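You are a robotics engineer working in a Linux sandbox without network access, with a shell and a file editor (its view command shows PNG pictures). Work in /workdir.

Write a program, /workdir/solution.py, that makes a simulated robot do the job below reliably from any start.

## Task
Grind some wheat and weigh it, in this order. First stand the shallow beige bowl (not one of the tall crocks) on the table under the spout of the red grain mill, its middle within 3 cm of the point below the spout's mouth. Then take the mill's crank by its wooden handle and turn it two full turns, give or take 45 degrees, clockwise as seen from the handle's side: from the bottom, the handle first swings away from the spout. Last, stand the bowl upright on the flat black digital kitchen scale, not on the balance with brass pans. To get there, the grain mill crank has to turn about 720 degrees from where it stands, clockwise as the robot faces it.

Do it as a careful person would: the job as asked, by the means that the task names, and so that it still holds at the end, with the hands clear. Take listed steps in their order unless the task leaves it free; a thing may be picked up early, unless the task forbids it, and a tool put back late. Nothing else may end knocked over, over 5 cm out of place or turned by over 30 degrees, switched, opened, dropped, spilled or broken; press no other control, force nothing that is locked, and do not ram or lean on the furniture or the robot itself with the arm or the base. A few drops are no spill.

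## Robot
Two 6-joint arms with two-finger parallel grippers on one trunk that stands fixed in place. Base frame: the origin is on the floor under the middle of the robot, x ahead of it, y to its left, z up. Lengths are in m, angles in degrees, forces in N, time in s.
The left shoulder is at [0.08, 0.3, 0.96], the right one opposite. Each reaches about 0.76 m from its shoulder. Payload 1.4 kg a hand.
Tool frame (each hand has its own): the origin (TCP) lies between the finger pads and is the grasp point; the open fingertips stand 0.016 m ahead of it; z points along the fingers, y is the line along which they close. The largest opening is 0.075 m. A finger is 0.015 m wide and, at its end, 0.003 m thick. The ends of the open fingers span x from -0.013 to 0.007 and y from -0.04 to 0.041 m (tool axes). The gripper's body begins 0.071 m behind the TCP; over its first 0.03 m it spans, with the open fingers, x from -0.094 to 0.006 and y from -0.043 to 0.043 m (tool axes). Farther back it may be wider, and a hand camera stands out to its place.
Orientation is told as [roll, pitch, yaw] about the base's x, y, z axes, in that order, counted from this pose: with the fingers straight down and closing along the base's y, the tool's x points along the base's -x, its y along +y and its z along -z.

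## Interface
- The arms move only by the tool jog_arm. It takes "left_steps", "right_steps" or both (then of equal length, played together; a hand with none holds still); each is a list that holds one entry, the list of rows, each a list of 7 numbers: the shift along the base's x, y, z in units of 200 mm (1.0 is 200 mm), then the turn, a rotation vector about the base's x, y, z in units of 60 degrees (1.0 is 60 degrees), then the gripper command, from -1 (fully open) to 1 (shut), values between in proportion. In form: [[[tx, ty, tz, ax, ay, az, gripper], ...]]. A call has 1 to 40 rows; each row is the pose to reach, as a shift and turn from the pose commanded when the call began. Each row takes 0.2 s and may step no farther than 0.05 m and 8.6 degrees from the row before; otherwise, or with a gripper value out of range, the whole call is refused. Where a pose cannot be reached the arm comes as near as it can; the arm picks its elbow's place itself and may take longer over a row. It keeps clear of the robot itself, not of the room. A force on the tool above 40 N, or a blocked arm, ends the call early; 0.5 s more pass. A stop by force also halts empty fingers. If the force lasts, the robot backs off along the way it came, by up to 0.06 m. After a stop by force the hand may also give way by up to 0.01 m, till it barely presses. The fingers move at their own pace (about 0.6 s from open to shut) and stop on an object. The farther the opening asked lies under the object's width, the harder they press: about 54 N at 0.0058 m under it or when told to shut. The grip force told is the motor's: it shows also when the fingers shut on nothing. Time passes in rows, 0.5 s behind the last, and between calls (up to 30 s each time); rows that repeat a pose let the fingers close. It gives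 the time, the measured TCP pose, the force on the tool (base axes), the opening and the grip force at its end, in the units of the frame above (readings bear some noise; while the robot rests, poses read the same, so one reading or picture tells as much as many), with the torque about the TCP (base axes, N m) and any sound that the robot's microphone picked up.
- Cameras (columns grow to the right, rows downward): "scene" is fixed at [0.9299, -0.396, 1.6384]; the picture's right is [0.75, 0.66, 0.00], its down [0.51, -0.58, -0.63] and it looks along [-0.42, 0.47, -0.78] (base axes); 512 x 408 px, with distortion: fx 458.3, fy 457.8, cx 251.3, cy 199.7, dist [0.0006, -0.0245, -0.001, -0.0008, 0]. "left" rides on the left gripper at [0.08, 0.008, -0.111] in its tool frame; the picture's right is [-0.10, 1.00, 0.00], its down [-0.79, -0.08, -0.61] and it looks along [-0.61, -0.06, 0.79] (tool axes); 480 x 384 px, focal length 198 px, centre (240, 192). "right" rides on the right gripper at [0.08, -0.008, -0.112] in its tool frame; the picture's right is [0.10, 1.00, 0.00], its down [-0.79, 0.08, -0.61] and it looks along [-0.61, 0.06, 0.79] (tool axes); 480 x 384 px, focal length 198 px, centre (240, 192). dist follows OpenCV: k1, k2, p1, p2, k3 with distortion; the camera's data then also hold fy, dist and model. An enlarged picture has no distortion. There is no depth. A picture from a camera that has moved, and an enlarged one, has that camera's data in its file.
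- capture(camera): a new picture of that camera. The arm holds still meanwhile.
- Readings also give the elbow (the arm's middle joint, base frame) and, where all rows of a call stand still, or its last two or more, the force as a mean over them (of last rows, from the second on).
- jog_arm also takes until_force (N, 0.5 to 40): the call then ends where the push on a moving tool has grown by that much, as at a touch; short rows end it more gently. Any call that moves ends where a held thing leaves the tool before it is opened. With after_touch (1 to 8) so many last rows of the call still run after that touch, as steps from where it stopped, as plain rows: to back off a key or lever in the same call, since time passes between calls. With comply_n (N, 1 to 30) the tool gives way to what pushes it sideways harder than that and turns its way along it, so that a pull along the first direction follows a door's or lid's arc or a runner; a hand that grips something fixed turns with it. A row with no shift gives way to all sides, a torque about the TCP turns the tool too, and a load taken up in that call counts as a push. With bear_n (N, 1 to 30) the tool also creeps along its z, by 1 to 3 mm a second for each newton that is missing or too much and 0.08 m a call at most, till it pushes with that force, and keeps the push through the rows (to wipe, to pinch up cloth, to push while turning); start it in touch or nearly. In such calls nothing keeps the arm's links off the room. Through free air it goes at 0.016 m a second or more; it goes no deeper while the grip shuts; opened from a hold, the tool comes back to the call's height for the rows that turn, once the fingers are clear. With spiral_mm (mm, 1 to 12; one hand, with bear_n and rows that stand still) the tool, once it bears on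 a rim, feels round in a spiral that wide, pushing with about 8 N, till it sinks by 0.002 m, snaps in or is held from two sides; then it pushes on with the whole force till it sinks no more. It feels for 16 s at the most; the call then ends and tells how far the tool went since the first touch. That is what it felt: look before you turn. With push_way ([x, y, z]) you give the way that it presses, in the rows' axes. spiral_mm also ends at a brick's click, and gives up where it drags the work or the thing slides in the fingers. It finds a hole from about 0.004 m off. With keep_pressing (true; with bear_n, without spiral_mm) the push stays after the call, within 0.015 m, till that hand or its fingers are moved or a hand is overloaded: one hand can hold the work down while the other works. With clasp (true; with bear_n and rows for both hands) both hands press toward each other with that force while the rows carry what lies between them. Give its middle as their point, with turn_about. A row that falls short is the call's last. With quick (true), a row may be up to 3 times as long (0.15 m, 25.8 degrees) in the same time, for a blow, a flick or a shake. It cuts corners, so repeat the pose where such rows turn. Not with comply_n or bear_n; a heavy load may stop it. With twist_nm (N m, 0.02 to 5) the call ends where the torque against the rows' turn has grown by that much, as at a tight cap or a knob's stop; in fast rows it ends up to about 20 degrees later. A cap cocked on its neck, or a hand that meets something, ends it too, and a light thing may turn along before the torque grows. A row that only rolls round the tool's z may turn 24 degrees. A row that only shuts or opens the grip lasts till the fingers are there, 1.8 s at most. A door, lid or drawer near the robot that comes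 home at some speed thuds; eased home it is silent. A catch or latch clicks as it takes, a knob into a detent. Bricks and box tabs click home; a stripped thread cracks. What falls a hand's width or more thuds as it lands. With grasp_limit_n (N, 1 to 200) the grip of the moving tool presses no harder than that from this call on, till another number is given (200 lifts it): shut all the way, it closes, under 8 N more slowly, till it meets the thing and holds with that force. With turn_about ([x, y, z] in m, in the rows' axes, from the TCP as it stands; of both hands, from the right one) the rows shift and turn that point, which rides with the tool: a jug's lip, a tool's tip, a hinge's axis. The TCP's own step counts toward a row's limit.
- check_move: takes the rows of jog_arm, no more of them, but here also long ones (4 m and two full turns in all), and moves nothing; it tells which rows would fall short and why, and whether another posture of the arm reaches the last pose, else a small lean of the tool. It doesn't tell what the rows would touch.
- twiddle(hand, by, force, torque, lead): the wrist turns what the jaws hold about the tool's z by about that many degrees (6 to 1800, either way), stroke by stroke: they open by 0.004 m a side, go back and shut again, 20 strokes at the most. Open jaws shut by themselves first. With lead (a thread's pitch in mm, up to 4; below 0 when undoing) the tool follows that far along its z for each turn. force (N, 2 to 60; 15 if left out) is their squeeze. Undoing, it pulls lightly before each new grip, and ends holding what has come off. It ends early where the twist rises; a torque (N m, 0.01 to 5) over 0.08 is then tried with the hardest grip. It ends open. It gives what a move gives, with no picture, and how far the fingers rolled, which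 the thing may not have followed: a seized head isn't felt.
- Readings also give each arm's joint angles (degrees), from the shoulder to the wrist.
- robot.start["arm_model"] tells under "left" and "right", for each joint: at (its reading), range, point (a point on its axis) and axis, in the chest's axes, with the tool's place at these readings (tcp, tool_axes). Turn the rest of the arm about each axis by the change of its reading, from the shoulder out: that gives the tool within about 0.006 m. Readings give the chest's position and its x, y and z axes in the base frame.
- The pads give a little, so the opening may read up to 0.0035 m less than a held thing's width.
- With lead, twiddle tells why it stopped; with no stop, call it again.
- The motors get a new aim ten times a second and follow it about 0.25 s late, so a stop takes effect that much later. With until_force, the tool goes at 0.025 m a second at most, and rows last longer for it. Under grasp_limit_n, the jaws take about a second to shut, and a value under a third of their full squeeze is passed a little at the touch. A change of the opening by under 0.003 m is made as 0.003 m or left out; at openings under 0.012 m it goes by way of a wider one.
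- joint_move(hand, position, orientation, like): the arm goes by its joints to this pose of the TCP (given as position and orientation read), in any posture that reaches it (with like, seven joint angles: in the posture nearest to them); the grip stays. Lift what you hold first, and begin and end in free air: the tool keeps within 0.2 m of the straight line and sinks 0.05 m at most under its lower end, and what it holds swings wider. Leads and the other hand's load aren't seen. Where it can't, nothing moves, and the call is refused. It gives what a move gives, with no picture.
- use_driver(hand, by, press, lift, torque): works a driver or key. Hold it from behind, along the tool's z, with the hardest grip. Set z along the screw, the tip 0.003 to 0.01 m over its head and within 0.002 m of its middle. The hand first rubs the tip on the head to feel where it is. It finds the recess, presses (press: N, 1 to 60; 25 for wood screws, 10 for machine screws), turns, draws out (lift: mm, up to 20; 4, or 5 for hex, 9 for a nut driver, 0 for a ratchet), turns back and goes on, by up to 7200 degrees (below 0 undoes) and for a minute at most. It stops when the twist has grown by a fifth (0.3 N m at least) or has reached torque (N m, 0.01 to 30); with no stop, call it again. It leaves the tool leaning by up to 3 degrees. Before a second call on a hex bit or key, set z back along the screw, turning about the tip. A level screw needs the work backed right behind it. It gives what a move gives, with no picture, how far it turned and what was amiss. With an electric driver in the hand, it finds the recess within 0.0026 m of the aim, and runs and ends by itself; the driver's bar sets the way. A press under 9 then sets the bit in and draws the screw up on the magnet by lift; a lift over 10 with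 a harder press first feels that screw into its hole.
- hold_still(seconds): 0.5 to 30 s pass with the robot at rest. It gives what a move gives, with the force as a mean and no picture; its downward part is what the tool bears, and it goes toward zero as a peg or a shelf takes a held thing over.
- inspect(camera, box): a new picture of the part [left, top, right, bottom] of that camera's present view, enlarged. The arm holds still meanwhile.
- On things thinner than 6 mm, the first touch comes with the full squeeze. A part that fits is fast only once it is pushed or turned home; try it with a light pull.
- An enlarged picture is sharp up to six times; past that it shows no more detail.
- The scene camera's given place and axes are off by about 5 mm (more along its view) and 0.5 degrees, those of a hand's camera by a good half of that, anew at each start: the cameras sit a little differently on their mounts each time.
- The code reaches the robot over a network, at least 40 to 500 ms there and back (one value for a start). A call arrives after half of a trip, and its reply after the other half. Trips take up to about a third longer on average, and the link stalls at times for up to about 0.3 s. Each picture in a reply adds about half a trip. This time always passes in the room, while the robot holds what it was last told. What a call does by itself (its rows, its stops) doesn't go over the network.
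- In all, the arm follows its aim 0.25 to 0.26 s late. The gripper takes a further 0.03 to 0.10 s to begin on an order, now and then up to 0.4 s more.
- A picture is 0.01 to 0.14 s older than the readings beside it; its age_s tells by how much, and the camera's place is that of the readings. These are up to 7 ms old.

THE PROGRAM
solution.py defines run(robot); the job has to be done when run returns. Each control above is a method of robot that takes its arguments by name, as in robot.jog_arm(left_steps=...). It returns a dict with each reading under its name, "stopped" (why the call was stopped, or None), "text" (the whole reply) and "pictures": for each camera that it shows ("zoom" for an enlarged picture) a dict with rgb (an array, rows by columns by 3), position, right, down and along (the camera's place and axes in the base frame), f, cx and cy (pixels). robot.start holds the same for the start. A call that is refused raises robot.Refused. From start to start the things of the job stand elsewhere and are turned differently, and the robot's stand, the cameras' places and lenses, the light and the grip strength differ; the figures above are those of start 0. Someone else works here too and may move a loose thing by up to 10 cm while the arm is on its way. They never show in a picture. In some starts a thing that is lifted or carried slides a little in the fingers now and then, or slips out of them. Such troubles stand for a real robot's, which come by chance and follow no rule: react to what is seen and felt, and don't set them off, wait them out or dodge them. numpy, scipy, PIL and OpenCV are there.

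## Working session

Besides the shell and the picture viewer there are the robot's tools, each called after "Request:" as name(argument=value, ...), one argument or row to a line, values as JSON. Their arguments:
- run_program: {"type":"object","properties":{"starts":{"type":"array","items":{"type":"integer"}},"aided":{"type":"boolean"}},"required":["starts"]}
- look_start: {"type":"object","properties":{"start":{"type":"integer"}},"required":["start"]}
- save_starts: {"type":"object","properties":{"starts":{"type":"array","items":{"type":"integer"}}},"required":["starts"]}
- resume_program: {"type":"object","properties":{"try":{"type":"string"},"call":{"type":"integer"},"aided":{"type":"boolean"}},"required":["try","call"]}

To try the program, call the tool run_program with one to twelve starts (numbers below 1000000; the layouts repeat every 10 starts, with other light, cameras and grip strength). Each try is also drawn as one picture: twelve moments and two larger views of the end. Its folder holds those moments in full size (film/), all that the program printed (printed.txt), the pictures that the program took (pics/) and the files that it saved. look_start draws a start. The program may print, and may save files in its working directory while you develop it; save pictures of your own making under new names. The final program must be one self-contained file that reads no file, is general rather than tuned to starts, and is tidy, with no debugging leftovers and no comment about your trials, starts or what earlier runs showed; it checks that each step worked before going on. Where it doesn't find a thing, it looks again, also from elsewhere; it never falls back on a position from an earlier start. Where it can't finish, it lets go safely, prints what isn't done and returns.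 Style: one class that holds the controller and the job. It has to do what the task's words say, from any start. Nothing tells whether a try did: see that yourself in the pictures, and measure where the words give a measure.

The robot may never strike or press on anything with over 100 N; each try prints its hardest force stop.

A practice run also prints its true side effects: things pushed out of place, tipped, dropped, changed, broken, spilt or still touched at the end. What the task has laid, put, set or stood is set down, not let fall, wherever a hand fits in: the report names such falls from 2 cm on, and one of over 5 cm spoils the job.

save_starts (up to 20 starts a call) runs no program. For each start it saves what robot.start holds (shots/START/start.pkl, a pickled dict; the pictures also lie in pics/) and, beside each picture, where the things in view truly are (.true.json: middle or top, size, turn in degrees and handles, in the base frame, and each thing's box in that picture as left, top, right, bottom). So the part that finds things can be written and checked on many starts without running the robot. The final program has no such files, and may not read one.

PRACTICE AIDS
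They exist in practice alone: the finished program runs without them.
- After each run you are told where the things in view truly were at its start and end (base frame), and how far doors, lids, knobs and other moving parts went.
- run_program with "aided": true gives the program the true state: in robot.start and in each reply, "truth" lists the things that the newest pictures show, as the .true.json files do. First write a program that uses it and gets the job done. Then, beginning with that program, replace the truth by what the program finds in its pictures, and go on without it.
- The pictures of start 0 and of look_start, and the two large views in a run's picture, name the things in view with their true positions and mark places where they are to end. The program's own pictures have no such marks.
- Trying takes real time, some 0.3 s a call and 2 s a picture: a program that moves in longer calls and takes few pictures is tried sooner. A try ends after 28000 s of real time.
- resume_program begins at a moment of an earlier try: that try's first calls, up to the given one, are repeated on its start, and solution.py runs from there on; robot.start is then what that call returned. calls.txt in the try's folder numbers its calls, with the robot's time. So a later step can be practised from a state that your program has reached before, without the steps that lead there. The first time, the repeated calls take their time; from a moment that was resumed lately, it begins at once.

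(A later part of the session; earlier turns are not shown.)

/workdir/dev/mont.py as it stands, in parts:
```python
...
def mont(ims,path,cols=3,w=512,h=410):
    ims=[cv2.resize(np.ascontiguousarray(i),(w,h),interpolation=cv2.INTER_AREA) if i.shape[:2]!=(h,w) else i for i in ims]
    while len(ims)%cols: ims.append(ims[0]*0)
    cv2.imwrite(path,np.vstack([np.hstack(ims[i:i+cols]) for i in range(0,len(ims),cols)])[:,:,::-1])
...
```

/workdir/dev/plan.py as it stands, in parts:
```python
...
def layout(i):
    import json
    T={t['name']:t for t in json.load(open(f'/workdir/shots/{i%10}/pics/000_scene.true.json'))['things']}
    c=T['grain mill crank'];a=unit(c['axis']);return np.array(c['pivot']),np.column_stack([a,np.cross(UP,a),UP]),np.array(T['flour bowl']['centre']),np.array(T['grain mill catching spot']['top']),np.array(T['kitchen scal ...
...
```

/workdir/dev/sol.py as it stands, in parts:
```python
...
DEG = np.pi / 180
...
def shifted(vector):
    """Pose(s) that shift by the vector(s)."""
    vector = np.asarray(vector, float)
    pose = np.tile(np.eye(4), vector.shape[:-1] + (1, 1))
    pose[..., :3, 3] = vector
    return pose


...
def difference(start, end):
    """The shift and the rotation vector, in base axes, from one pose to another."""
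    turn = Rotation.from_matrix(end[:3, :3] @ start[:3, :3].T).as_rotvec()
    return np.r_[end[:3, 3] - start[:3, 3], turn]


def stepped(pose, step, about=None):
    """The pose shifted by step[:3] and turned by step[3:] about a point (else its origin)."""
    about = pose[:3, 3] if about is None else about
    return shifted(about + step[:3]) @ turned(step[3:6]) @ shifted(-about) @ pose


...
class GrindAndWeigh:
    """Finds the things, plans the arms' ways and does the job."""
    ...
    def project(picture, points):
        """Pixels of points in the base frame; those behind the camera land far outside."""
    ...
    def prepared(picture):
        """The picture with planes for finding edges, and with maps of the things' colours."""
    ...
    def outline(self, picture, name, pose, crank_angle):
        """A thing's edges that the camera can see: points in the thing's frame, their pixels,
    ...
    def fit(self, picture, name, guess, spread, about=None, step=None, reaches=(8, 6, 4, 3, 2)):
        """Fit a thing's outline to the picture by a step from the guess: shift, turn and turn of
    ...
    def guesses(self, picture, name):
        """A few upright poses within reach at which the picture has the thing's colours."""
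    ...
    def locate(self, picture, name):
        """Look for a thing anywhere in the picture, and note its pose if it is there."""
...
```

```bash
cd /workdir; cat dev/p3_see.py; cat dev/t4.py; cat dev/build.sh
```

```text
    # ------------------------------------------------------------------ seeing

    @staticmethod
    def project(picture, points):
        """Pixels of points in the base frame; those behind the camera land far outside."""
        ray = points - picture["position"]
        depth = np.maximum(ray @ picture["along"], 1e-3)
        x, y = ray @ picture["right"] / depth, ray @ picture["down"] / depth
        k1, k2, p1, p2, k3 = picture.get("dist", np.zeros(5))
        square = np.minimum(x * x + y * y, 1)
        gain = 1 + square * (k1 + square * (k2 + square * k3))
        u = x * gain + 2 * p1 * x * y + p2 * (square + 2 * x * x)
        v = y * gain + 2 * p2 * x * y + p1 * (square + 2 * y * y)
        pixels = np.stack([picture["cx"] + picture["f"] * u,
                           picture["cy"] + picture.get("fy", picture["f"]) * v], -1)
        return np.where(depth[..., None] > 0.02, np.clip(pixels, -1e4, 1e4), -1e4)

    @staticmethod
    def sample(plane, pixels):
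        """A picture's values at pixels, zero outside it."""
        flat = pixels.reshape(-1, 2).astype(np.float32)
        grid = np.resize(flat, (len(flat) // 512 + 1, 512, 2))
        values = cv2.remap(plane, grid, None, cv2.INTER_LINEAR)
        values = values.reshape((-1,) + plane.shape[2:])[:len(flat)]
        return values.reshape(pixels.shape[:-1] + plane.shape[2:])

    @staticmethod
    def prepared(picture):
        """The picture with planes for finding edges, and with maps of the things' colours."""
        rgb = cv2.GaussianBlur(np.asarray(picture["rgb"], np.float32), (0, 0), 1.0)
        red, green, blue = np.moveaxis(np.log(rgb + 8), 2, 0)
        redness, yellowness, light = red - green, green - blue, (red + green + blue) / 3
        return dict(picture, planes=np.dstack([0.4 * light, 1.5 * redness, yellowness]),
                    mill=ramp(redness - yellowness, 0.05, 0.3),
                    bowl=(ramp(redness, 0.33, 0.22) * ramp(yellowness, 0.2, 0.3)
                          * ramp(yellowness, 0.7, 0.55)),
                    scale=ramp(redness + yellowness, 0.62, 0.42),
                    brass=ramp(yellowness - redness, 0.35, 0.55))

    def picture(self, camera):
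        return self.prepared(self.robot.capture(camera=camera)["pictures"][camera])

    @staticmethod
    def cone_outline(cones, eye, spacing):
        """Points on the cones' edges as seen from the eye, the edges' ways, and ways outward."""
        parts = []
        for start, end, radii, circles in cones:
            ends = np.array([start, end], float)
            length = np.linalg.norm(ends[1] - ends[0])
            axis = (ends[1] - ends[0]) / length
            along = (eye - ends[0]) @ axis
            toward = eye - ends[0] - along * axis
            cosine = (radii[0] + (radii[1] - radii[0]) * along / length) / np.linalg.norm(toward)
            toward = unit(toward)
            aside = np.cross(axis, toward)
            for sign in (1, -1) if abs(cosine) < 1 else ():
                out = cosine * toward + sign * np.sqrt(1 - cosine ** 2) * aside
                first, last = ends + np.outer(radii, out)
                count = int(length / spacing) + 1
                points = first + np.outer((np.arange(count) + 0.5) / count, last - first)
                parts.append(np.broadcast_arrays(points, unit(last - first), out))
            for centre, radius, shows in zip(ends, radii, circles):
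                if shows:
                    out = ring(1, 0, max(12, int(2 * np.pi * radius / spacing)))
                    out = out @ np.array([toward, aside, axis])
                    parts.append((centre + radius * out, np.cross(axis, out), out))
        return np.concatenate(parts, 1)

    @staticmethod
    def scale_outline(eye):
        """As cone_outline: the top's far edges and the foot of the near sides."""
        parts = []
        for out in (AHEAD, -AHEAD, LEFT, -LEFT):
            way = np.cross(UP, out)
            half = abs(way @ SCALE_CORNER) - 0.015
            middle = out * SCALE_CORNER
            middle[2] = 0.004 if (eye - middle) @ out > 0 else SCALE_CORNER[2]
            points = middle + np.outer(np.arange(-half, half, 0.005), way)
            parts.append(np.broadcast_arrays(points, way, out))
        return np.concatenate(parts, 1)

    def outline(self, picture, name, pose, crank_angle):
        """A thing's edges that the camera can see: points in the thing's frame, their pixels,
        the outward normals there, which points are the crank's, and the share that is in view."""
        eye = local(pose, picture["position"])
        solids = {"mill": MILL, "bowl": BOWL, "scale": []}[name]
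        edges = self.cone_outline(solids, eye, 0.004) if solids else self.scale_outline(eye)
        fixed = edges.shape[1]
        if name == "mill":
            crank = placed(turned(AHEAD, crank_angle), CRANK)
            edges = np.concatenate([edges, self.cone_outline(crank, eye, 0.004)], 1)
            solids = solids + crank
        points, ways, outward = edges
        steps = np.r_[0:0.02:0.004, 0.02:0.26:0.012] / 0.26
        sight = (eye - points) * np.minimum(1, 0.26 / np.linalg.norm(eye - points, axis=1))[:, None]
        rays = points[:, None] + sight[:, None] * steps[:, None]
        facing = cone_gap(rays, solids).min(1) > -0.0007
        world = carried(pose, points)
        pixels = self.project(picture, world)
        seen = facing & ((pixels > 4) & (pixels < np.array(picture["rgb"].shape[1::-1]) - 5)).all(1)
        if name != "mill" and "mill" in self.things:
            seen &= cone_gap(local(self.things["mill"], carried(pose, rays)), MILL).min(1) > 0.002
        seen &= ~self.hidden(picture, world, pixels)
        tangent = unit(self.project(picture, carried(pose, points + 1e-4 * ways)) - pixels)
        normal = tangent[:, ::-1] * [1, -1]
        away = self.project(picture, carried(pose, points + 1e-4 * outward)) - pixels
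        normal *= np.where((normal * away).sum(1) < 0, -1, 1)[:, None]
        moving = np.arange(len(points)) >= fixed
        share = seen.sum() / max(facing.sum(), 1)
        return points[seen], pixels[seen], normal[seen], moving[seen], share

    def hidden(self, picture, points, pixels):
        """Which points the robot hides from the camera."""
        hidden = np.zeros(len(points), bool)
        if "gripper" in picture:
            hidden |= self.sample(picture["gripper"], pixels) > 0
        sight = picture["position"] - points
        for hand in SIDES:
            if hand != picture.get("hand"):
                centres, radii = self.present_balls(hand)
                offset = centres - points[:, None]
                along = np.einsum("pbk,pk->pb", offset, unit(sight))
                hidden |= ((along > 0) & (along < np.linalg.norm(sight, axis=1)[:, None])
                           & ((offset ** 2).sum(2) - along ** 2 < (radii + 0.008) ** 2)).any(1)
        return hidden

    def find_edges(self, picture, pixels, normals, reach):
        """How far along each normal the nearest clear edge lies, and how clear it is."""
        steps = np.arange(-reach - 2.0, reach + 2.5)
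        profile = self.sample(picture["planes"], pixels[:, None] + normals[:, None] * steps[:, None])
        slope = np.linalg.norm(profile[:, 2:] - profile[:, :-2], axis=2)
        steps = steps[1:-1]
        liking = np.minimum(slope, 0.12 + 0.2 * slope) * np.exp(-0.5 * (steps / reach) ** 2)
        best = np.clip(liking.argmax(1), 1, len(steps) - 2)
        before, peak, after = (slope[np.arange(len(best)), best + k] for k in (-1, 0, 1))
        fine = 0.5 * (before - after) / np.minimum(before - 2 * peak + after, -1e-6)
        return steps[best] + np.clip(fine, -1, 1), peak

    def fit(self, picture, name, guess, spread, about=None, step=None, reaches=(8, 6, 4, 3, 2)):
        """Fit a thing's outline to the picture by a step from the guess: shift, turn and turn of
        the crank, each likely within its spread. Gives the share of edges that match, and the step."""
        step = np.zeros(7) if step is None else step
        match = 0.0
        for reach in reaches:
            start = step[6]
            points, pixels, normals, moving, share = self.outline(
                picture, name, stepped(guess, step, about), self.crank_angle + start)
            if share < 0.25:
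                return 0.0, step
            distance, strength = self.find_edges(picture, pixels, normals, reach)
            found = pixels + normals * distance[:, None]
            match = np.mean((abs(distance) < 1.3) & (strength > 0.045))

            def misfit(trial):
                moved = np.where(moving[:, None], carried(turned(AHEAD, trial[6] - start), points), points)
                drawn = self.project(picture, carried(stepped(guess, trial, about), moved))
                miss = ((drawn - found) * normals).sum(1) / max(1.0, reach / 3)
                tamed = np.sign(miss) * np.sqrt(np.log1p(miss ** 2))
                return np.r_[0.7 * tamed * np.minimum(strength / 0.08, 1), trial / spread]

            step = least_squares(misfit, step, x_scale=spread, max_nfev=5).x
        return match, step

    def on_table(self, points, margin):
        """Whether points lie over the table, to whose corner the mill is clamped."""
        inward = local(self.things["mill"], points)
        return (inward[..., 0] > margin) & (inward[..., 1] < 0.06 - margin)

    def guesses(self, picture, name):
        """A few upright poses within reach at which the picture has the thing's colours."""
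        if name == "mill":
            inside = np.concatenate([np.linspace(*MILL[k][:2], 4) for k in (0, 4, 5, 6, 7)])
            outside = np.r_[ring(0.03, 0.1, 4), ring(0.11, 0.03, 8), ring(0.08, -0.14, 8)] + 0.055 * AHEAD
            height, yaws = TABLE_HEIGHT + AXLE_HEIGHT, np.arange(0, 360, 10) * DEG
        elif name == "bowl":
            inside = np.r_[ring(0.03, BOWL_HEIGHT, 8), ring(0.062, BOWL_HEIGHT, 16)]
            outside = ring(0.092, BOWL_HEIGHT, 24)
            height, yaws = TABLE_HEIGHT, np.zeros(1)
        else:
            border = ring(1, 0, 24) / abs(ring(1, 0, 24)).max(1, keepdims=True)
            inside = np.r_[border, 0.5 * border[::3]] * (SCALE_CORNER - 0.015) + 0.015 * UP
            outside = border * (SCALE_CORNER + 0.02) + 0.01 * UP
            height, yaws = TABLE_HEIGHT, np.arange(0, 180, 10) * DEG
        places = np.mgrid[-0.1:1.1:0.008, -1.1:1.1:0.008, height:height + 1].reshape(3, -1).T
        likely = self.sample(picture[name], self.project(picture, places[:, None] + inside[:4])).max(1) > 0.5
        likely &= np.hypot(places[:, 0] - 0.06, abs(places[:, 1]) - 0.3) < 1.0
        if name != "mill":
            likely &= self.on_table(places, 0.04)
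        else:
            likely = self.sample(cv2.dilate(picture[name], np.ones((25, 25))), self.project(picture, places)) > 0.9
        places = places[likely]
        if len(places) == 0:
            return []
        scores = np.zeros((len(places), len(yaws)))
        for index, yaw in enumerate(yaws):
            for probes, sign in ((inside, 1), (outside, -1)):
                pixels = self.project(picture, places[:, None] + carried(turned(UP, yaw), probes))
                scores[:, index] += sign * self.sample(picture[name], pixels).mean(1)
        guesses = []
        while len(guesses) < 5 and scores.max() > 0.2:
            place, yaw = np.unravel_index(scores.argmax(), scores.shape)
            guesses.append(shifted(places[place]) @ turned(UP, yaws[yaw]))
            near = np.linalg.norm(places - places[place], axis=1) < 0.03
            scores[np.ix_(near, np.cos(yaws - yaws[yaw]) > np.cos(25 * DEG))] = 0
        return guesses

    def locate(self, picture, name):
        """Look for a thing anywhere in the picture, and note its pose if it is there."""
        tilt = (3 if "hand" in picture else 0.5) * DEG
        spread = np.array([0.02, 0.02, 0.006, tilt, tilt, 10 * DEG, 2 * DEG])
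        best, least = None, 0.5
        for guess in self.guesses(picture, name):
            match, step = self.fit(picture, name, guess, spread)
            pose = stepped(guess, step)
            if match > least and abs(step[2]) < 0.04:
                sight = pose[:3, 3] - picture["position"]
                yaw = np.arctan2(pose[1, 0], pose[0, 0])
                best, least = shifted(pose[:3, 3] - sight * step[2] / sight[2]) @ turned(UP, yaw), match
        self.last_match = least
        if best is None:
            return False
        if name == "scale":
            ends = carried(best @ turned(UP, np.array([0, np.pi])), SCALE_DISPLAY + ring(0.008, 0, 8))
            colour = np.median(self.sample(picture["planes"], self.project(picture, ends)), axis=1)
            paleness = colour @ [1, -2, 1]
            best = best @ turned(UP, np.pi * paleness.argmax())
        self.things[name] = best
        return True

import sys,time,pickle,types
from sol import *
from plan import layout
from multiprocessing import Pool
def one(i):
    s=pickle.load(open(f'../shots/{i}/start.pkl','rb'));j=GrindAndWeigh(types.SimpleNamespace(start=s));p=j.prepared(s['pictures']['scene'])
    piv,M,b,spot,pan=layout(i);out=[];t=time.time();e0=np.zeros(3)
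    for n,X,loc in(('mill',piv,0*UP),('bowl',b-[0,0,.031],0*UP),('scale',pan,SCALE_PAN)):
        if j.locate(p,n):
            T=j.things[n];e=(carried(T,loc)-X)*1000;yaw=np.degrees(np.arctan2(*(M.T@T[:3,0])[1::-1]))
            out.append([j.last_match,*(e-e0)[:2],yaw*(n!='bowl')])
            if n=='mill': e0=e
        else: out.append([0,99,99,99])
    return np.array(out),time.time()-t
if __name__=='__main__':
    idx=eval(sys.argv[1]);res=Pool(2).map(one,idx);A=np.array([r[0] for r in res]);np.set_printoptions(suppress=True,linewidth=200)
    print('time',np.mean([r[1] for r in res]));print('median abs',np.median(abs(A),0).round(2).tolist());print('p90',np.percentile(abs(A),90,axis=0).round(2).tolist())
    for i,a in zip(idx,A):
        if a[:,0].min()<0.65 or abs(a[0,1:3]).max()>25 or abs(a[1:,1:3]).max()>8 or abs(a[:,3]).max()>3: print(i,a.round(2).tolist())
#!/bin/bash
cd /workdir/dev; cat p[0-9]_*.py > sol.py; python3 -m py_compile sol.py
```

```bash
cd /workdir; cat dev/plan.py dev/kin.py; cat dev/base.py dev/base2.py dev/mk.sh
```

```text
from kin import *
UP=np.array([0,0,1.0])
LOW=np.array([-148,-88,2,-88,2,-118.]);HIGH=np.array([148,118,175,88,178,118.])
def fk(side,q):
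    q=np.radians(q);h=-side*q[...,0];o=np.zeros_like(h)
    u=np.stack([np.cos(h),np.sin(h),o],-1);n=np.stack([-np.sin(h),np.cos(h),o],-1)
    way=lambda a:u*np.sin(a)[...,None]+UP*np.cos(a)[...,None]
    pitch=q[...,1]+q[...,2]+q[...,3];S=np.array([0.06,0.3*side,0.96])+0.02*u
    E=S+L1*way(q[...,1]);P5=E+L2*way(q[...,1]+q[...,2]-np.radians(BEND));W=P5+L3*way(pitch)
    b=(side*(q[...,4]-np.pi/2))[...,None];z=way(pitch)*np.cos(b)+n*np.sin(b);x0=way(pitch+np.pi/2)
    r=(-side*q[...,5])[...,None];x=x0*np.cos(r)+np.cross(z,x0)*np.sin(r)
    return W+L4*z+OFF*x,np.stack([x,np.cross(z,x),z],-1),(S,E,P5,W,x0)
def balls(side,q,w):
    P,R,(S,E,P5,W,x0)=fk(side,q)
    t=[(-0.044,0,z,0.031) for z in(-0.1,-0.135,-0.17)]+[(x,y,-0.068,0.016) for x in(-0.082,-0.044,-0.006) for y in(-0.031,0,0.031)]
    t+=[(0.087,0,-0.117,0.02),(0.045,0,-0.12,0.01),(0.01,0,-0.12,0.01),(-0.082,0,-0.09,0.016)]
    for s in(1,-1):
        t+=[(x,s*(w/2+0.018),-0.049,0.011) for x in(-0.086,-0.058,-0.03,-0.002)]+[(-0.035,s*(w/2+0.008),-0.024,0.008),(0,s*(w/2+0.008),-0.02,0.008),(-0.014,s*(w/2+0.003),-0.002,0.005),(0.002,s*(w/2+0.001),0.011,0.006)]
    t=np.array(t);C=P[...,None,:]+np.einsum('...ij,kj->...ki',R,t[:,:3])
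    arm=[W-0.06*x0,(W+P5)/2-0.045*x0,P5]+[E+(P5-E)*k for k in(0,.2,.4,.6,.8)]+[S+(E-S)*.7]
    return np.concatenate([C,np.stack(arm,-2)],-2),np.r_[t[:,3],0.038,0.035,0.04,0.05,0.045,0.04,0.035,0.035,0.035]
def box(X,lo,hi):
    e=np.maximum(np.array(lo)-X,X-np.array(hi));return np.linalg.norm(np.maximum(e,0),axis=-1)+np.minimum(e.max(-1),0)
def cone(X,a,b,r0,r1):
    a=np.array(a);ax=np.array(b)-a;L=np.linalg.norm(ax);ax=ax/L;t=(X-a)@ax
    rad=np.linalg.norm(X-a-t[...,None]*ax,axis=-1)-(r0+(r1-r0)*np.clip(t/L,0,1));e=np.maximum(-t,t-L)
    return np.minimum(np.maximum(rad,e),0)+np.hypot(np.maximum(rad,0),np.maximum(e,0))
MILL=[((-0.002,0,0),(0.118,0,0),0.034,0.037),((-0.024,0,0),(0,0,0),0.009,0.009),((0.06,0,0.025),(0.06,0,0.125),0.033,0.06),((0.088,-0.02,-0.009),(0.122,-0.092,-0.03),0.012,0.012),((0.12,-0.09,-0.03),(0.147,-0.122,-0.061),0.012,0.012),((0.045,0,-0.2),(0.055,0,0),0.017,0.017)]
def clear(side,q,w,piv,M,scale=None,crank=True):
    C,r=balls(side,q,w);X=(C-piv)@M
    d=np.minimum.reduce([cone(X,*c) for c in MILL]+[box(X,(0.005,-3,-1),(1,0.07,-0.2)),box(X,(-0.005,-0.035,-0.3),(0.09,0.035,-0.185)),box(X,(0.15,0.1,-1),(1,2,0.3)),box(C,(-0.07,-0.45,0),(0.16,0.45,0.86)),cone(C,(-0.045,0,0),(-0.045,0,2),0.025,0.025),cone(X,(0.262,-0.665,-0.1),(0.262,-0.665,-0.06),0.1,0.1)])
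    if crank: d=np.minimum(d,np.minimum(cone(X,(-0.082,0,-0.12),(0,0,-0.12),0.013,0.013),cone(X,(-0.016,0,0),(-0.016,0,-0.12),0.012,0.012)))
    if scale is not None: d=np.minimum(d,box((C-scale)@M,(-0.092,-0.085,-0.1),(0.128,0.085,0)))
    return (d-r).min(-1)
def jm(q): return np.minimum(q-LOW,HIGH-q).min(-1)
def bowl_grip(c,psi,gam,flip,alpha=np.radians(17),depth=0.012):
    psi,gam,flip=np.broadcast_arrays(psi,gam,flip)
    out=np.stack([np.cos(psi),np.sin(psi),0*psi],-1);n=out*np.cos(alpha)-UP*np.sin(alpha);dn=-out*np.sin(alpha)-UP*np.cos(alpha)
    y=n*flip[...,None];x0=np.cross(y,dn);g=gam[...,None];z=dn*np.cos(g)-x0*np.sin(g);x=np.cross(y,z)
    P=np.r_[c[:2],0.901]+0.073*out+dn*(0.024-0.016*np.cos(g)-0.004*np.sin(g))
    return P,np.stack([x,y,z],-1)
def crank_grip(piv,M,th,phi,beta):
    th,phi,beta=np.broadcast_arrays(th,phi,beta);o=0*th
    H=np.stack([o-0.056,0.12*np.sin(th),-0.12*np.cos(th)],-1)
    y=np.stack([o,np.cos(phi),np.sin(phi)],-1);x0=np.stack([o,np.sin(phi),-np.cos(phi)],-1)
    z=np.array([1,0,0])*np.cos(beta)[...,None]+x0*np.sin(beta)[...,None];x=np.cross(y,z)
    return piv+(H+0.012*x+0.010*z)@M.T,M@np.stack([x,y,z],-1)
def layout(i):
    import json
    T={t['name']:t for t in json.load(open(f'/workdir/shots/{i%10}/pics/000_scene.true.json'))['things']}
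    c=T['grain mill crank'];a=unit(c['axis']);return np.array(c['pivot']),np.column_stack([a,np.cross(UP,a),UP]),np.array(T['flour bowl']['centre']),np.array(T['grain mill catching spot']['top']),np.array(T['kitchen scale pan']['top'])
if __name__=='__main__':
    for i in range(10):
        piv,M,b,spot,pan=layout(i);print('layout',i)
        psi=np.radians(np.arange(0,360,5.))[:,None];G=np.arange(-30,81,10.)
        for side in(1,-1):
          for flip in(1,-1):
            s=''
            for c,dz in((b,0),(spot,0),(pan,0.018)):
                P,R=bowl_grip(c,psi,np.radians(G),flip);q,sl=ik(side,P+dz*UP,R);cl=clear(side,q,0.04,piv,M,pan)
                ok=(jm(q)>4)&(sl>0.006)&(cl>0.008);n=ok.sum(0);s+=' | '+''.join('.' if k==0 else str(min(k,9)) for k in n)
            th=np.radians(np.arange(0,360,15.))
            print('  side',side,'flip',flip,s)
          P,R=crank_grip(piv,M,th[:,None,None],th[None,:,None],np.radians(np.arange(-60,61,10.)));q,sl=ik(side,P,R)
          ok=(jm(q)>6)&(sl>0.012)&(clear(side,q,0.06,piv,M,pan,False)>0.012)
          run=np.zeros(ok.shape,int);alive=ok.copy()
          for k in range(1,20):
              alive&=np.roll(ok,(-k,-k),(0,1));run+=alive
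          print('     longest stroke from each 15 deg:',run.max((1,2)))
import numpy as np
from scipy.spatial.transform import Rotation as Rot
DOWN = np.diag([-1.0, 1.0, -1.0])
def tool_rot(rpy):
    return Rot.from_euler('xyz', rpy, degrees=True).as_matrix() @ DOWN
def tool_rpy(R):
    return Rot.from_matrix(R @ DOWN).as_euler('xyz', degrees=True)
def unit(v):
    v = np.asarray(v, float); return v / np.linalg.norm(v, axis=-1, keepdims=True)
def fk_model(m, q, chest=np.array([0, 0, 0.96])):
    R = np.eye(3); t = np.zeros(3)
    for i in range(7):
        a = np.array(m['axis'][i])
        if not a.any(): continue
        r = Rot.from_rotvec(unit(a) * np.radians(q[i] - m['at'][i])).as_matrix(); p = np.array(m['point'][i])
        t = R @ (p - r @ p) + t; R = R @ r
    return R @ np.array(m['tcp']) + t + chest, R @ np.array(m['tool_axes']).T
L1, L2, L3, L4, OFF, BEND = 0.264, 0.2522, 0.074, 0.1664, 0.0438, 13.77
def ik(side, P, R):
    """side +1 left, -1 right. returns q (..,6) and reach slack"""
    P = np.asarray(P, float); x, y, z = R[..., 0], R[..., 1], R[..., 2]
    W = P - L4 * z - OFF * x - [0.06, 0.3 * side, 0.96]
    h = np.arctan2(W[..., 1], W[..., 0]); c, s = np.cos(h), np.sin(h)
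    o = np.zeros_like(c); u = np.stack([c, s, o], -1); n = np.stack([-s, c, o], -1)
    zn = (z * n).sum(-1); zu = (z * u).sum(-1)
    pitch = np.arctan2(zu, z[..., 2]); pitch = np.where(pitch < -np.pi / 2, pitch + 2 * np.pi, pitch)
    r = np.hypot(W[..., 0], W[..., 1]) - 0.02 - L3 * np.sin(pitch); v = W[..., 2] - L3 * np.cos(pitch)
    d = np.hypot(r, v)
    e = np.arccos(np.clip((d * d - L1 * L1 - L2 * L2) / (2 * L1 * L2), -1, 1))
    q2 = np.arctan2(r, v) - np.arctan2(L2 * np.sin(e), L1 + L2 * np.cos(e))
    q4 = e + np.radians(BEND)
    x0 = u * np.cos(pitch)[..., None] + np.stack([o, o, -np.sin(pitch)], -1)
    y0 = np.cross(z, x0)
    roll = np.arctan2((x * y0).sum(-1), (x * x0).sum(-1))
    q = np.degrees(np.stack([-side * h, q2, q4, pitch - q2 - q4, np.pi / 2 + side * np.arcsin(np.clip(zn, -1, 1)), -side * roll], -1))
    return q, L1 + L2 - d
if __name__ == '__main__':
    import pickle
    for i in [0, 4, 5, 6]:
        d = pickle.load(open(f'../shots/{i}/start.pkl', 'rb'))
        for h, s in (('left', 1), ('right', -1)):
            print(ik(s, d[h + '_position'], tool_rot(d[h + '_orientation']))[0].round(1), d[h + '_joint angles'])
            q = [20, 30, 0, 80, 10, 60, 40]
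            print('   ', ik(s, *fk_model(d['arm_model'][h], q))[0].round(1))
import pickle, time
class Dev:
    def __init__(s, robot):
        s.r = robot; s.last = robot.start; s.grip = {'left': -1.0, 'right': -1.0}; s.log = []
        s.T = {t['name']: t for t in robot.start.get('truth', [])}
    def pose(s, h):
        return np.array(s.last[h + '_position']), tool_rot(s.last[h + '_orientation'])
    def note(s, tag, rep, h=None):
        if 'left_position' in rep: s.last = rep
        s.log.append((tag, rep))
        if h:
            print(tag, 't', rep['t'], rep['stopped'], 'P', rep[h + '_position'], 'O', rep[h + '_orientation'], 'F', rep[h + '_contact_force'], 'M', rep[h + '_moment'], 'w', rep[h + '_grip_width'], rep[h + '_finger_force'], list(rep.get('pictures', {})))
        return rep
    def rows(s, h, path, grip=None, tag='rows', origin=None, **kw):
        P0, R0 = origin or s.pose(h)
        if grip is not None: s.grip[h] = grip
        rows = [[*((P - P0) / 0.2), *(Rot.from_matrix(R @ R0.T).as_rotvec(degrees=True) / 60), s.grip[h]] for P, R in path]
        return s.note(tag, s.r.jog_arm(**{h + '_steps': [[[float(v) for v in r] for r in rows]]}, **kw), h)
    def move(s, h, P, R=None, grip=None, step=0.03, tag='move', **kw):
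        P0, R0 = s.pose(h); P = np.array(P, float); R = R0 if R is None else R
        w = Rot.from_matrix(R @ R0.T).as_rotvec()
        n = int(max(1, np.ceil(np.linalg.norm(P - P0) / step), np.ceil(np.degrees(np.linalg.norm(w)) / 7)))
        return s.rows(h, [(P0 + (P - P0) * k / n, Rot.from_rotvec(w * k / n).as_matrix() @ R0) for k in range(1, n + 1)], grip, tag, **kw)
    def setgrip(s, h, g, **kw):
        return s.rows(h, [s.pose(h)], g, 'grip', **kw)
    def zoom(s, X, r, tag='zoom'):
        p = s.r.start['pictures']['scene']; d = np.asarray(X) - p['position']; z = d @ p['along']
        u, v = p['cx'] + p['f'] * (d @ p['right']) / z, p['cy'] + p['f'] * (d @ p['down']) / z; h = r * p['f'] / z
        box = [max(0, u - h * 1.25), max(0, v - h), min(512, u + h * 1.25), min(408, v + h)]
        rep = s.r.inspect(camera='scene', box=[int(b) for b in box]); rep = dict(rep); rep['state'] = {k: v for k, v in s.last.items() if k != 'pictures'}
        return s.note(tag, rep)
    def cap(s, cam, tag='cap'):
        rep = dict(s.r.capture(camera=cam)); rep['state'] = {k: v for k, v in s.last.items() if k != 'pictures'}
        return s.note(tag, rep)
    def save(s):
        pickle.dump(s.log, open('log.pkl', 'wb'))
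def frame(z, y):
    z = unit(z); y = unit(np.asarray(y, float) - z * (z @ np.asarray(y, float))); return np.column_stack([np.cross(y, z), y, z])
SIDE={'left':1,'right':-1}
class Dev2(Dev):
    def __init__(s,robot):
        super().__init__(robot); s.cmd={h:s.pose(h) for h in SIDE}
        c=s.T['grain mill crank'];a=unit(c['axis']);s.piv=np.array(c['pivot']);s.M=np.column_stack([a,np.cross(UP,a),UP])
        s.pan=np.array(s.T['kitchen scale pan']['top']);s.spot=np.array(s.T['grain mill catching spot']['top']);s.bowl=np.array(s.T['flour bowl']['centre'])
    def note(s,tag,rep,h=None):
        if 'left_position' in rep: s.last=rep
        s.log.append((tag,rep))
        if h:
            P,R=s.pose(h);Pc,Rc=s.cmd[h]
            print(tag,'t',rep['t'],rep['stopped'] or '','dP',((P-Pc)*1000).round(0),'dR',Rot.from_matrix(R@Rc.T).as_rotvec(degrees=True).round(1),'F',rep[h+'_contact_force'],'w',rep[h+'_grip_width'],rep[h+'_finger_force'],[k+str(v) for k,v in rep.items() if 'reach' in k or 'sound' in k])
        return rep
    def play(s,h,path,grip=None,tag='play',**kw):
        if grip is not None: s.grip[h]=grip
        for i in range(0,len(path),40):
            P0,R0=s.cmd[h];part=path[i:i+40]
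            rows=[[*((P-P0)/0.2),*(Rot.from_matrix(R@R0.T).as_rotvec(degrees=True)/60),s.grip[h]] for P,R in part]
            rep=s.r.jog_arm(**{h+'_steps':[[[float(v) for v in r] for r in rows]]},**kw);s.cmd[h]=part[-1];s.note(tag,rep,h)
            if rep['stopped'] or any('reach' in k for k in rep): s.cmd[h]=s.pose(h);break
        return rep
    def line(s,h,P,R=None,step=0.02,**kw):
        P0,R0=s.cmd[h];R=R0 if R is None else R;w=Rot.from_matrix(R@R0.T).as_rotvec()
        n=int(max(1,np.ceil(np.linalg.norm(P-P0)/step),np.ceil(np.degrees(np.linalg.norm(w))/6)))
        return s.play(h,[(P0+(P-P0)*k/n,Rot.from_rotvec(w*k/n).as_matrix()@R0) for k in range(1,n+1)],**kw)
    def joints(s,h,q,**kw):
        q0=ik(SIDE[h],*s.cmd[h])[0];n=int(np.ceil(np.abs(q-q0).sum()/8+1))
        Q=q0+(q-q0)*np.arange(1,n+1)[:,None]/n;P,R,_=fk(SIDE[h],Q)
        print('  clearance',clear(SIDE[h],Q,0.075,s.piv,s.M,s.pan).min().round(3))
        return s.play(h,list(zip(P,R)),tag='joints',**kw)
    def settle(s,h,P,R,n=1):
        for _ in range(n):
            Pm,Rm=s.pose(h);s.line(h,s.cmd[h][0]+0.8*(P-Pm),Rot.from_rotvec(0.8*Rot.from_matrix(R@Rm.T).as_rotvec()).as_matrix()@s.cmd[h][1],tag='settle')
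    def shut(s,h,g,**kw): return s.play(h,[s.cmd[h]],g,'grip',**kw)
    def tr(s,rep,*names):
        for t in rep['truth']:
            if t['name'] in names: print('   TRUE',t['name'],t.get('now',''),t['centre'],t.get('tilt',''))
#!/bin/bash
cd /workdir/dev
( sed '/^if __name__/,$d' kin.py; sed '/^if __name__/,$d;/^from kin/d' plan.py; cat base.py base2.py; cat $1 ) > ../solution.py
python3 -m py_compile ../solution.py
```

```bash
cd /workdir/dev; export OMP_NUM_THREADS=1; sed -i 's/        if j.locate(p,n):/        if (n=="mill" or "mill" in j.things) and j.locate(p,n):/' t4.py; ./build.sh; time python3 t4.py 'range(80)'; cat view.py mont.py
```

```text
time 0.9188378840684891
median abs [[0.9, 5.4, 6.0, 0.42], [0.96, 3.17, 3.87, 0.0], [0.99, 3.51, 5.73, 0.3]]
p90 [[0.94, 17.4, 20.71, 8.31], [1.0, 6.5, 12.97, 0.0], [1.0, 8.89, 13.92, 0.67]]
0 [[0.61, 2.63, 20.65, -14.45], [0.98, -2.42, -12.64, 0.0], [0.96, -1.72, -12.86, 0.19]]
2 [[0.88, 6.03, 11.59, -1.28], [1.0, 4.27, -6.95, -0.0], [0.99, 3.36, -9.12, -0.1]]
4 [[0.81, 4.23, 1.47, -0.2], [0.96, -3.61, 6.31, 0.0], [1.0, 4.44, 8.44, 0.18]]
8 [[0.66, 8.97, 7.6, -15.46], [0.95, -4.07, -14.24, -0.0], [0.97, -4.25, -12.25, 0.03]]
10 [[0.89, 9.72, -9.28, -0.81], [0.94, -7.25, 0.93, 0.0], [1.0, -10.78, 6.45, -0.67]]
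11 [[0.91, 1.61, -0.29, 0.12], [0.94, -0.58, -1.78, -0.0], [1.0, 0.28, -8.06, -0.34]]
12 [[0.6, 7.86, 13.28, -18.73], [0.97, -9.84, -14.32, -0.0], [0.99, -8.29, -9.98, 0.09]]
14 [[0.77, 18.45, 15.19, -7.67], [0.96, -10.56, -17.42, 0.0], [1.0, -14.28, -11.55, -0.82]]
17 [[0.93, 0.62, 19.18, 0.02], [1.0, 1.2, -9.14, 0.0], [0.93, -2.09, -10.68, 0.1]]
18 [[0.87, -0.99, 22.71, 0.4], [0.95, 1.47, -5.58, 0.0], [1.0, -0.91, -14.69, 0.55]]
19 [[0.88, 14.27, 21.26, -0.77], [0.99, -1.71, -10.2, 0.0], [1.0, -5.33, -9.84, 0.01]]
23 [[0.91, 6.87, 4.81, -0.01], [0.93, -2.22, 6.54, 0.0], [0.64, -235.54, -809.48, 7.42]]
24 [[0.81, -3.52, 5.43, 5.78], [0.96, 3.74, 1.04, 0.0], [1.0, 1.42, 1.55, -0.2]]
25 [[0.9, 17.43, 10.21, 0.75], [0.94, -3.25, 8.93, 0.0], [1.0, 10.91, 18.28, 0.29]]
26 [[0.93, 17.4, 14.97, -1.74], [0.96, -8.72, -12.5, 0.0], [0.78, -7.22, -13.4, -0.4]]
28 [[0.54, -0.03, 32.17, -24.13], [0.97, -5.56, -17.76, 0.0], [0.93, -6.33, -16.9, 0.14]]
30 [[0.0, 99.0, 99.0, 99.0], [0.0, 99.0, 99.0, 99.0], [0.0, 99.0, 99.0, 99.0]]
35 [[0.9, 15.85, -0.63, -0.78], [0.94, -6.96, -5.86, 0.0], [0.77, -10.99, -6.01, -0.74]]
36 [[0.89, -2.95, 25.0, -0.03], [0.97, -1.07, -14.05, 0.0], [0.85, -5.23, -14.13, -1.15]]
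42 [[0.69, 12.34, 3.76, -16.93], [0.95, -5.97, -13.06, 0.0], [0.84, -6.58, -16.64, -0.47]]
47 [[0.92, -0.12, 7.01, -0.36], [0.95, 1.92, -6.74, 0.0], [0.99, 0.08, -9.43, 0.47]]
54 [[0.9, -10.13, -2.39, -0.16], [0.96, -1.68, 2.74, 0.0], [0.99, 0.28, 9.1, -0.14]]
55 [[0.88, -3.95, 26.23, 0.06], [0.99, 2.22, -11.7, 0.0], [1.0, -0.62, -13.89, 0.5]]
59 [[0.91, 3.67, -1.23, 0.89], [0.98, 4.51, 3.77, 0.0], [0.99, 8.68, 2.9, 0.4]]
60 [[0.82, -14.05, 23.38, -4.17], [0.99, 4.77, -12.96, 0.0], [0.96, 2.94, -13.52, 0.31]]
61 [[0.88, -16.25, 5.65, -0.28], [0.99, 4.0, -12.16, -0.0], [0.88, 0.69, -10.91, 0.69]]
62 [[0.62, -3.08, 9.23, -14.1], [0.94, -4.27, -11.0, 0.0], [0.96, -3.31, -12.09, -0.39]]
63 [[0.93, -4.09, -5.35, 0.01], [0.93, -5.01, -1.37, 0.0], [0.91, -8.08, -6.68, 0.06]]
64 [[0.93, 22.2, 2.22, -0.2], [0.97, -3.65, -2.64, 0.0], [0.99, -11.29, -6.49, 0.12]]
67 [[0.93, 7.46, -14.04, -0.01], [1.0, -5.32, 5.94, 0.0], [0.99, -3.63, 10.46, -0.59]]
70 [[0.92, 10.0, 20.45, -0.94], [0.94, 0.01, -7.43, -0.0], [0.99, -0.55, -8.86, -0.31]]
72 [[0.91, 18.66, -20.4, -0.3], [0.97, -9.49, 11.11, 0.0], [1.0, -8.56, 13.08, 0.27]]
76 [[0.76, -0.18, -2.83, 5.01], [0.99, -0.82, 9.76, 0.0], [0.98, 3.49, 8.7, -0.31]]
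79 [[0.0, 99.0, 99.0, 99.0], [0.0, 99.0, 99.0, 99.0], [0.0, 99.0, 99.0, 99.0]]
import pickle,numpy as np,cv2
from kin import *
from mont import mont
def proj(p,X):
    d=np.asarray(X,float)-p['position']; z=d@p['along']; x=(d@p['right'])/z; y=(d@p['down'])/z
    if 'dist' in p:
        k1,k2,p1,p2,k3=p['dist']; r=x*x+y*y; g=1+r*(k1+r*(k2+r*k3)); x,y=x*g+2*p1*x*y+p2*(r+2*x*x),y*g+p1*(r+2*y*y)+2*p2*x*y
    return np.stack([p['cx']+p['f']*x,p['cy']+p.get('fy',p['f'])*y],-1)
def poly(im,uv,col,s=1,closed=False):
    cv2.polylines(im,[np.round(np.asarray(uv)*s*8).astype(np.int32)],closed,col,1,cv2.LINE_AA,3)
def pics(run):
    L=pickle.load(open(f'/workdir/runs/{run}/log.pkl','rb'))
    return [(t,c,p,r) for t,r in L for c,p in r.get('pictures',{}).items()]
import pickle,sys,numpy as np,cv2
def mont(ims,path,cols=3,w=512,h=410):
    ims=[cv2.resize(np.ascontiguousarray(i),(w,h),interpolation=cv2.INTER_AREA) if i.shape[:2]!=(h,w) else i for i in ims]
    while len(ims)%cols: ims.append(ims[0]*0)
    cv2.imwrite(path,np.vstack([np.hstack(ims[i:i+cols]) for i in range(0,len(ims),cols)])[:,:,::-1])
if __name__=='__main__':
    L=pickle.load(open(sys.argv[1]+'/log.pkl','rb'))
    P=[(t,c,p) for t,r in L for c,p in r.get('pictures',{}).items()]
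    print([(i,t,c) for i,(t,c,p) in enumerate(P)])
    idx=eval(sys.argv[2]) if len(sys.argv)>2 else range(len(P))
    mont([P[i][2]['rgb'] for i in idx],'/workdir/pics/mont.png',int(sys.argv[3]) if len(sys.argv)>3 else 3)
real	0m37.878s
user	1m12.425s
sys	0m0.911s
```

```bash
cd /workdir/dev; export OMP_NUM_THREADS=1; cat > t5.py <<'EOF'
import sys,time,pickle,types
from sol import *
from plan import layout
from mont import mont
def draw(j,p,im,name,T,col,S=1,ang=0):
    pts,px,n,m,share=j.outline(p,name,T,ang)
    for u in px: cv2.circle(im,tuple(((u+0.5)*S-0.5).round().astype(int)),1,col,-1)
if __name__=='__main__':
  ims=[]
  for i in eval(sys.argv[1]):
    s=pickle.load(open(f'../shots/{i}/start.pkl','rb'));j=GrindAndWeigh(types.SimpleNamespace(start=s));p=j.prepared(s['pictures']['scene'])
    piv,M,b,spot,pan=layout(i);T=shifted(piv);T[:3,:3]=M
    S=3;im=cv2.resize(p['rgb'],None,fx=S,fy=S,interpolation=cv2.INTER_CUBIC);im2=cv2.resize((np.dstack([p['mill'],p['bowl'],p['scale']])*255).astype(np.uint8),None,fx=S,fy=S)
    for g in j.guesses(p,'mill'):
        m,st=j.fit(p,'mill',g,np.array([0.02, 0.02, 0.006, .5*DEG,.5*DEG, 10 * DEG, 2 * DEG]))
        print(i,(difference(T,g)*[1e3,1e3,1e3,57,57,57]).round(),round(m,2),(difference(T,stepped(g,st))*[1e3,1e3,1e3,57,57,57]).round())
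    if j.locate(p,'mill'): draw(j,p,im,'mill',j.things['mill'],(0,255,0),S)
    c=(j.project(p,piv)*S).astype(int);x0=np.clip(c[0]-300,0,512*S-600);y0=np.clip(c[1]-200,0,408*S-480)
    ims+=[im[y0:y0+480,x0:x0+600],im2[y0:y0+480,x0:x0+600]]
  mont(ims,'../pics/mont.png',4,480,384)
EOF
python3 t5.py '[0,30,79,28,14,24]'
```

```text
0 [118. -66.   0.   0.   0. 149.] 0.44 [116. -65.  -4.   1.   1. 148.]
0 [ 118.  -10.    0.   -0.   -0. -169.] 0.42 [ 100.   22.  -15.   -5.   -1. -178.]
0 [ -2.   6.   0.   0.   0. -10.] 0.61 [ 10.   6.  12.  -0.  -0. -14.]
0 [ 118.   22.    0.   -0.   -0. -159.] 0.52 [ 117.   29.    2.   -0.    2. -161.]
0 [ 30.  14.   0.   0.   0. -10.] 0.34 [ 31.  14.   7.   0.  -1. -11.]
30 [126. -82.   0.   0.   0. 149.] 0.37 [123. -87.  -1.   2.   1. 148.]
30 [ 118.  -18.    0.   -0.   -0. -169.] 0.37 [ 105.    4.   -3.   -3.   -0. -175.]
30 [110. -42.   0.   0.   0. 149.] 0.37 [121. -72.  12.   2.   2. 146.]
30 [126. -50.   0.   0.   0. 179.] 0.36 [ 107.  -10.  -20.   -1.   -0. -173.]
30 [ 94.  22.   0.   0.   0. 179.] 0.35 [  94.   17.    3.    1.    0. -162.]
79 [12.  4.  0.  0.  0. 15.] 0.38 [ 8.  1. -3. -1.  1. 15.]
79 [ 84. -76.   0.   0.   0. 164.] 0.37 [ 69. -78.  -2.  -1.   1. 156.]
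79 [-12. -20.   0.   0.   0.  45.] 0.38 [-11. -13.   8.  -0.   0.  44.]
79 [ 100.  -36.    0.   -0.   -0. -144.] 0.33 [ 102.  -25.   -5.   -1.    0. -138.]
79 [  92.   20.    0.   -0.   -0. -104.] 0.4 [ 100.   22.    9.    0.    0. -108.]
28 [102. -82.   0.   0.   0. 139.] 0.35 [106. -85.  -7.   2.   0. 140.]
28 [  6. -26.   0.   0.   0. -20.] 0.41 [  7.  -7.  -8.  -1.  -1. -23.]
28 [ -2.   6.   0.   0.   0. -20.] 0.54 [ 12.  -6.  17.  -1.   0. -24.]
28 [ 94. -42.   0.   0.   0. 139.] 0.45 [113. -82.  22.   3.   2. 142.]
28 [110. -26.   0.   0.   0. 179.] 0.37 [ 108.  -22.   -9.   -2.   -0. -177.]
14 [  80. -105.    0.   -0.   -0. -174.] 0.59 [  87. -102.   14.    0.   -2.  175.]
14 [  0. -17.   0.   0.   0.  -5.] 0.77 [ 13. -10.  16.   1.  -0.  -8.]
14 [  56. -113.    0.    0.    0.  154.] 0.36 [  61. -120.   15.    3.    0.  157.]
14 [  96.  -73.    0.   -0.   -0. -164.] 0.63 [ 88. -99.  13.   0.  -2. 175.]
14 [ 32. -17.   0.   0.   0. -15.] 0.49 [ 27. -11.  11.  -0.  -3. -15.]
24 [  88.  -49.    0.   -0.   -0. -144.] 0.46 [  98.  -73.   14.   -2.    2. -147.]
24 [-16. -33.   0.   0.   0.  15.] 0.73 [ -3. -24.  16.   0.   0.   6.]
24 [-16.   7.   0.   0.   0.  15.] 0.81 [ -2. -15.  13.   1.   0.   6.]
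24 [  80.  -81.    0.   -0.   -0. -154.] 0.36 [  80.  -85.    4.    0.   -1. -170.]
24 [  72. -113.    0.    0.    0.  174.] 0.5 [  79. -114.   18.    2.   -0.  174.]
```

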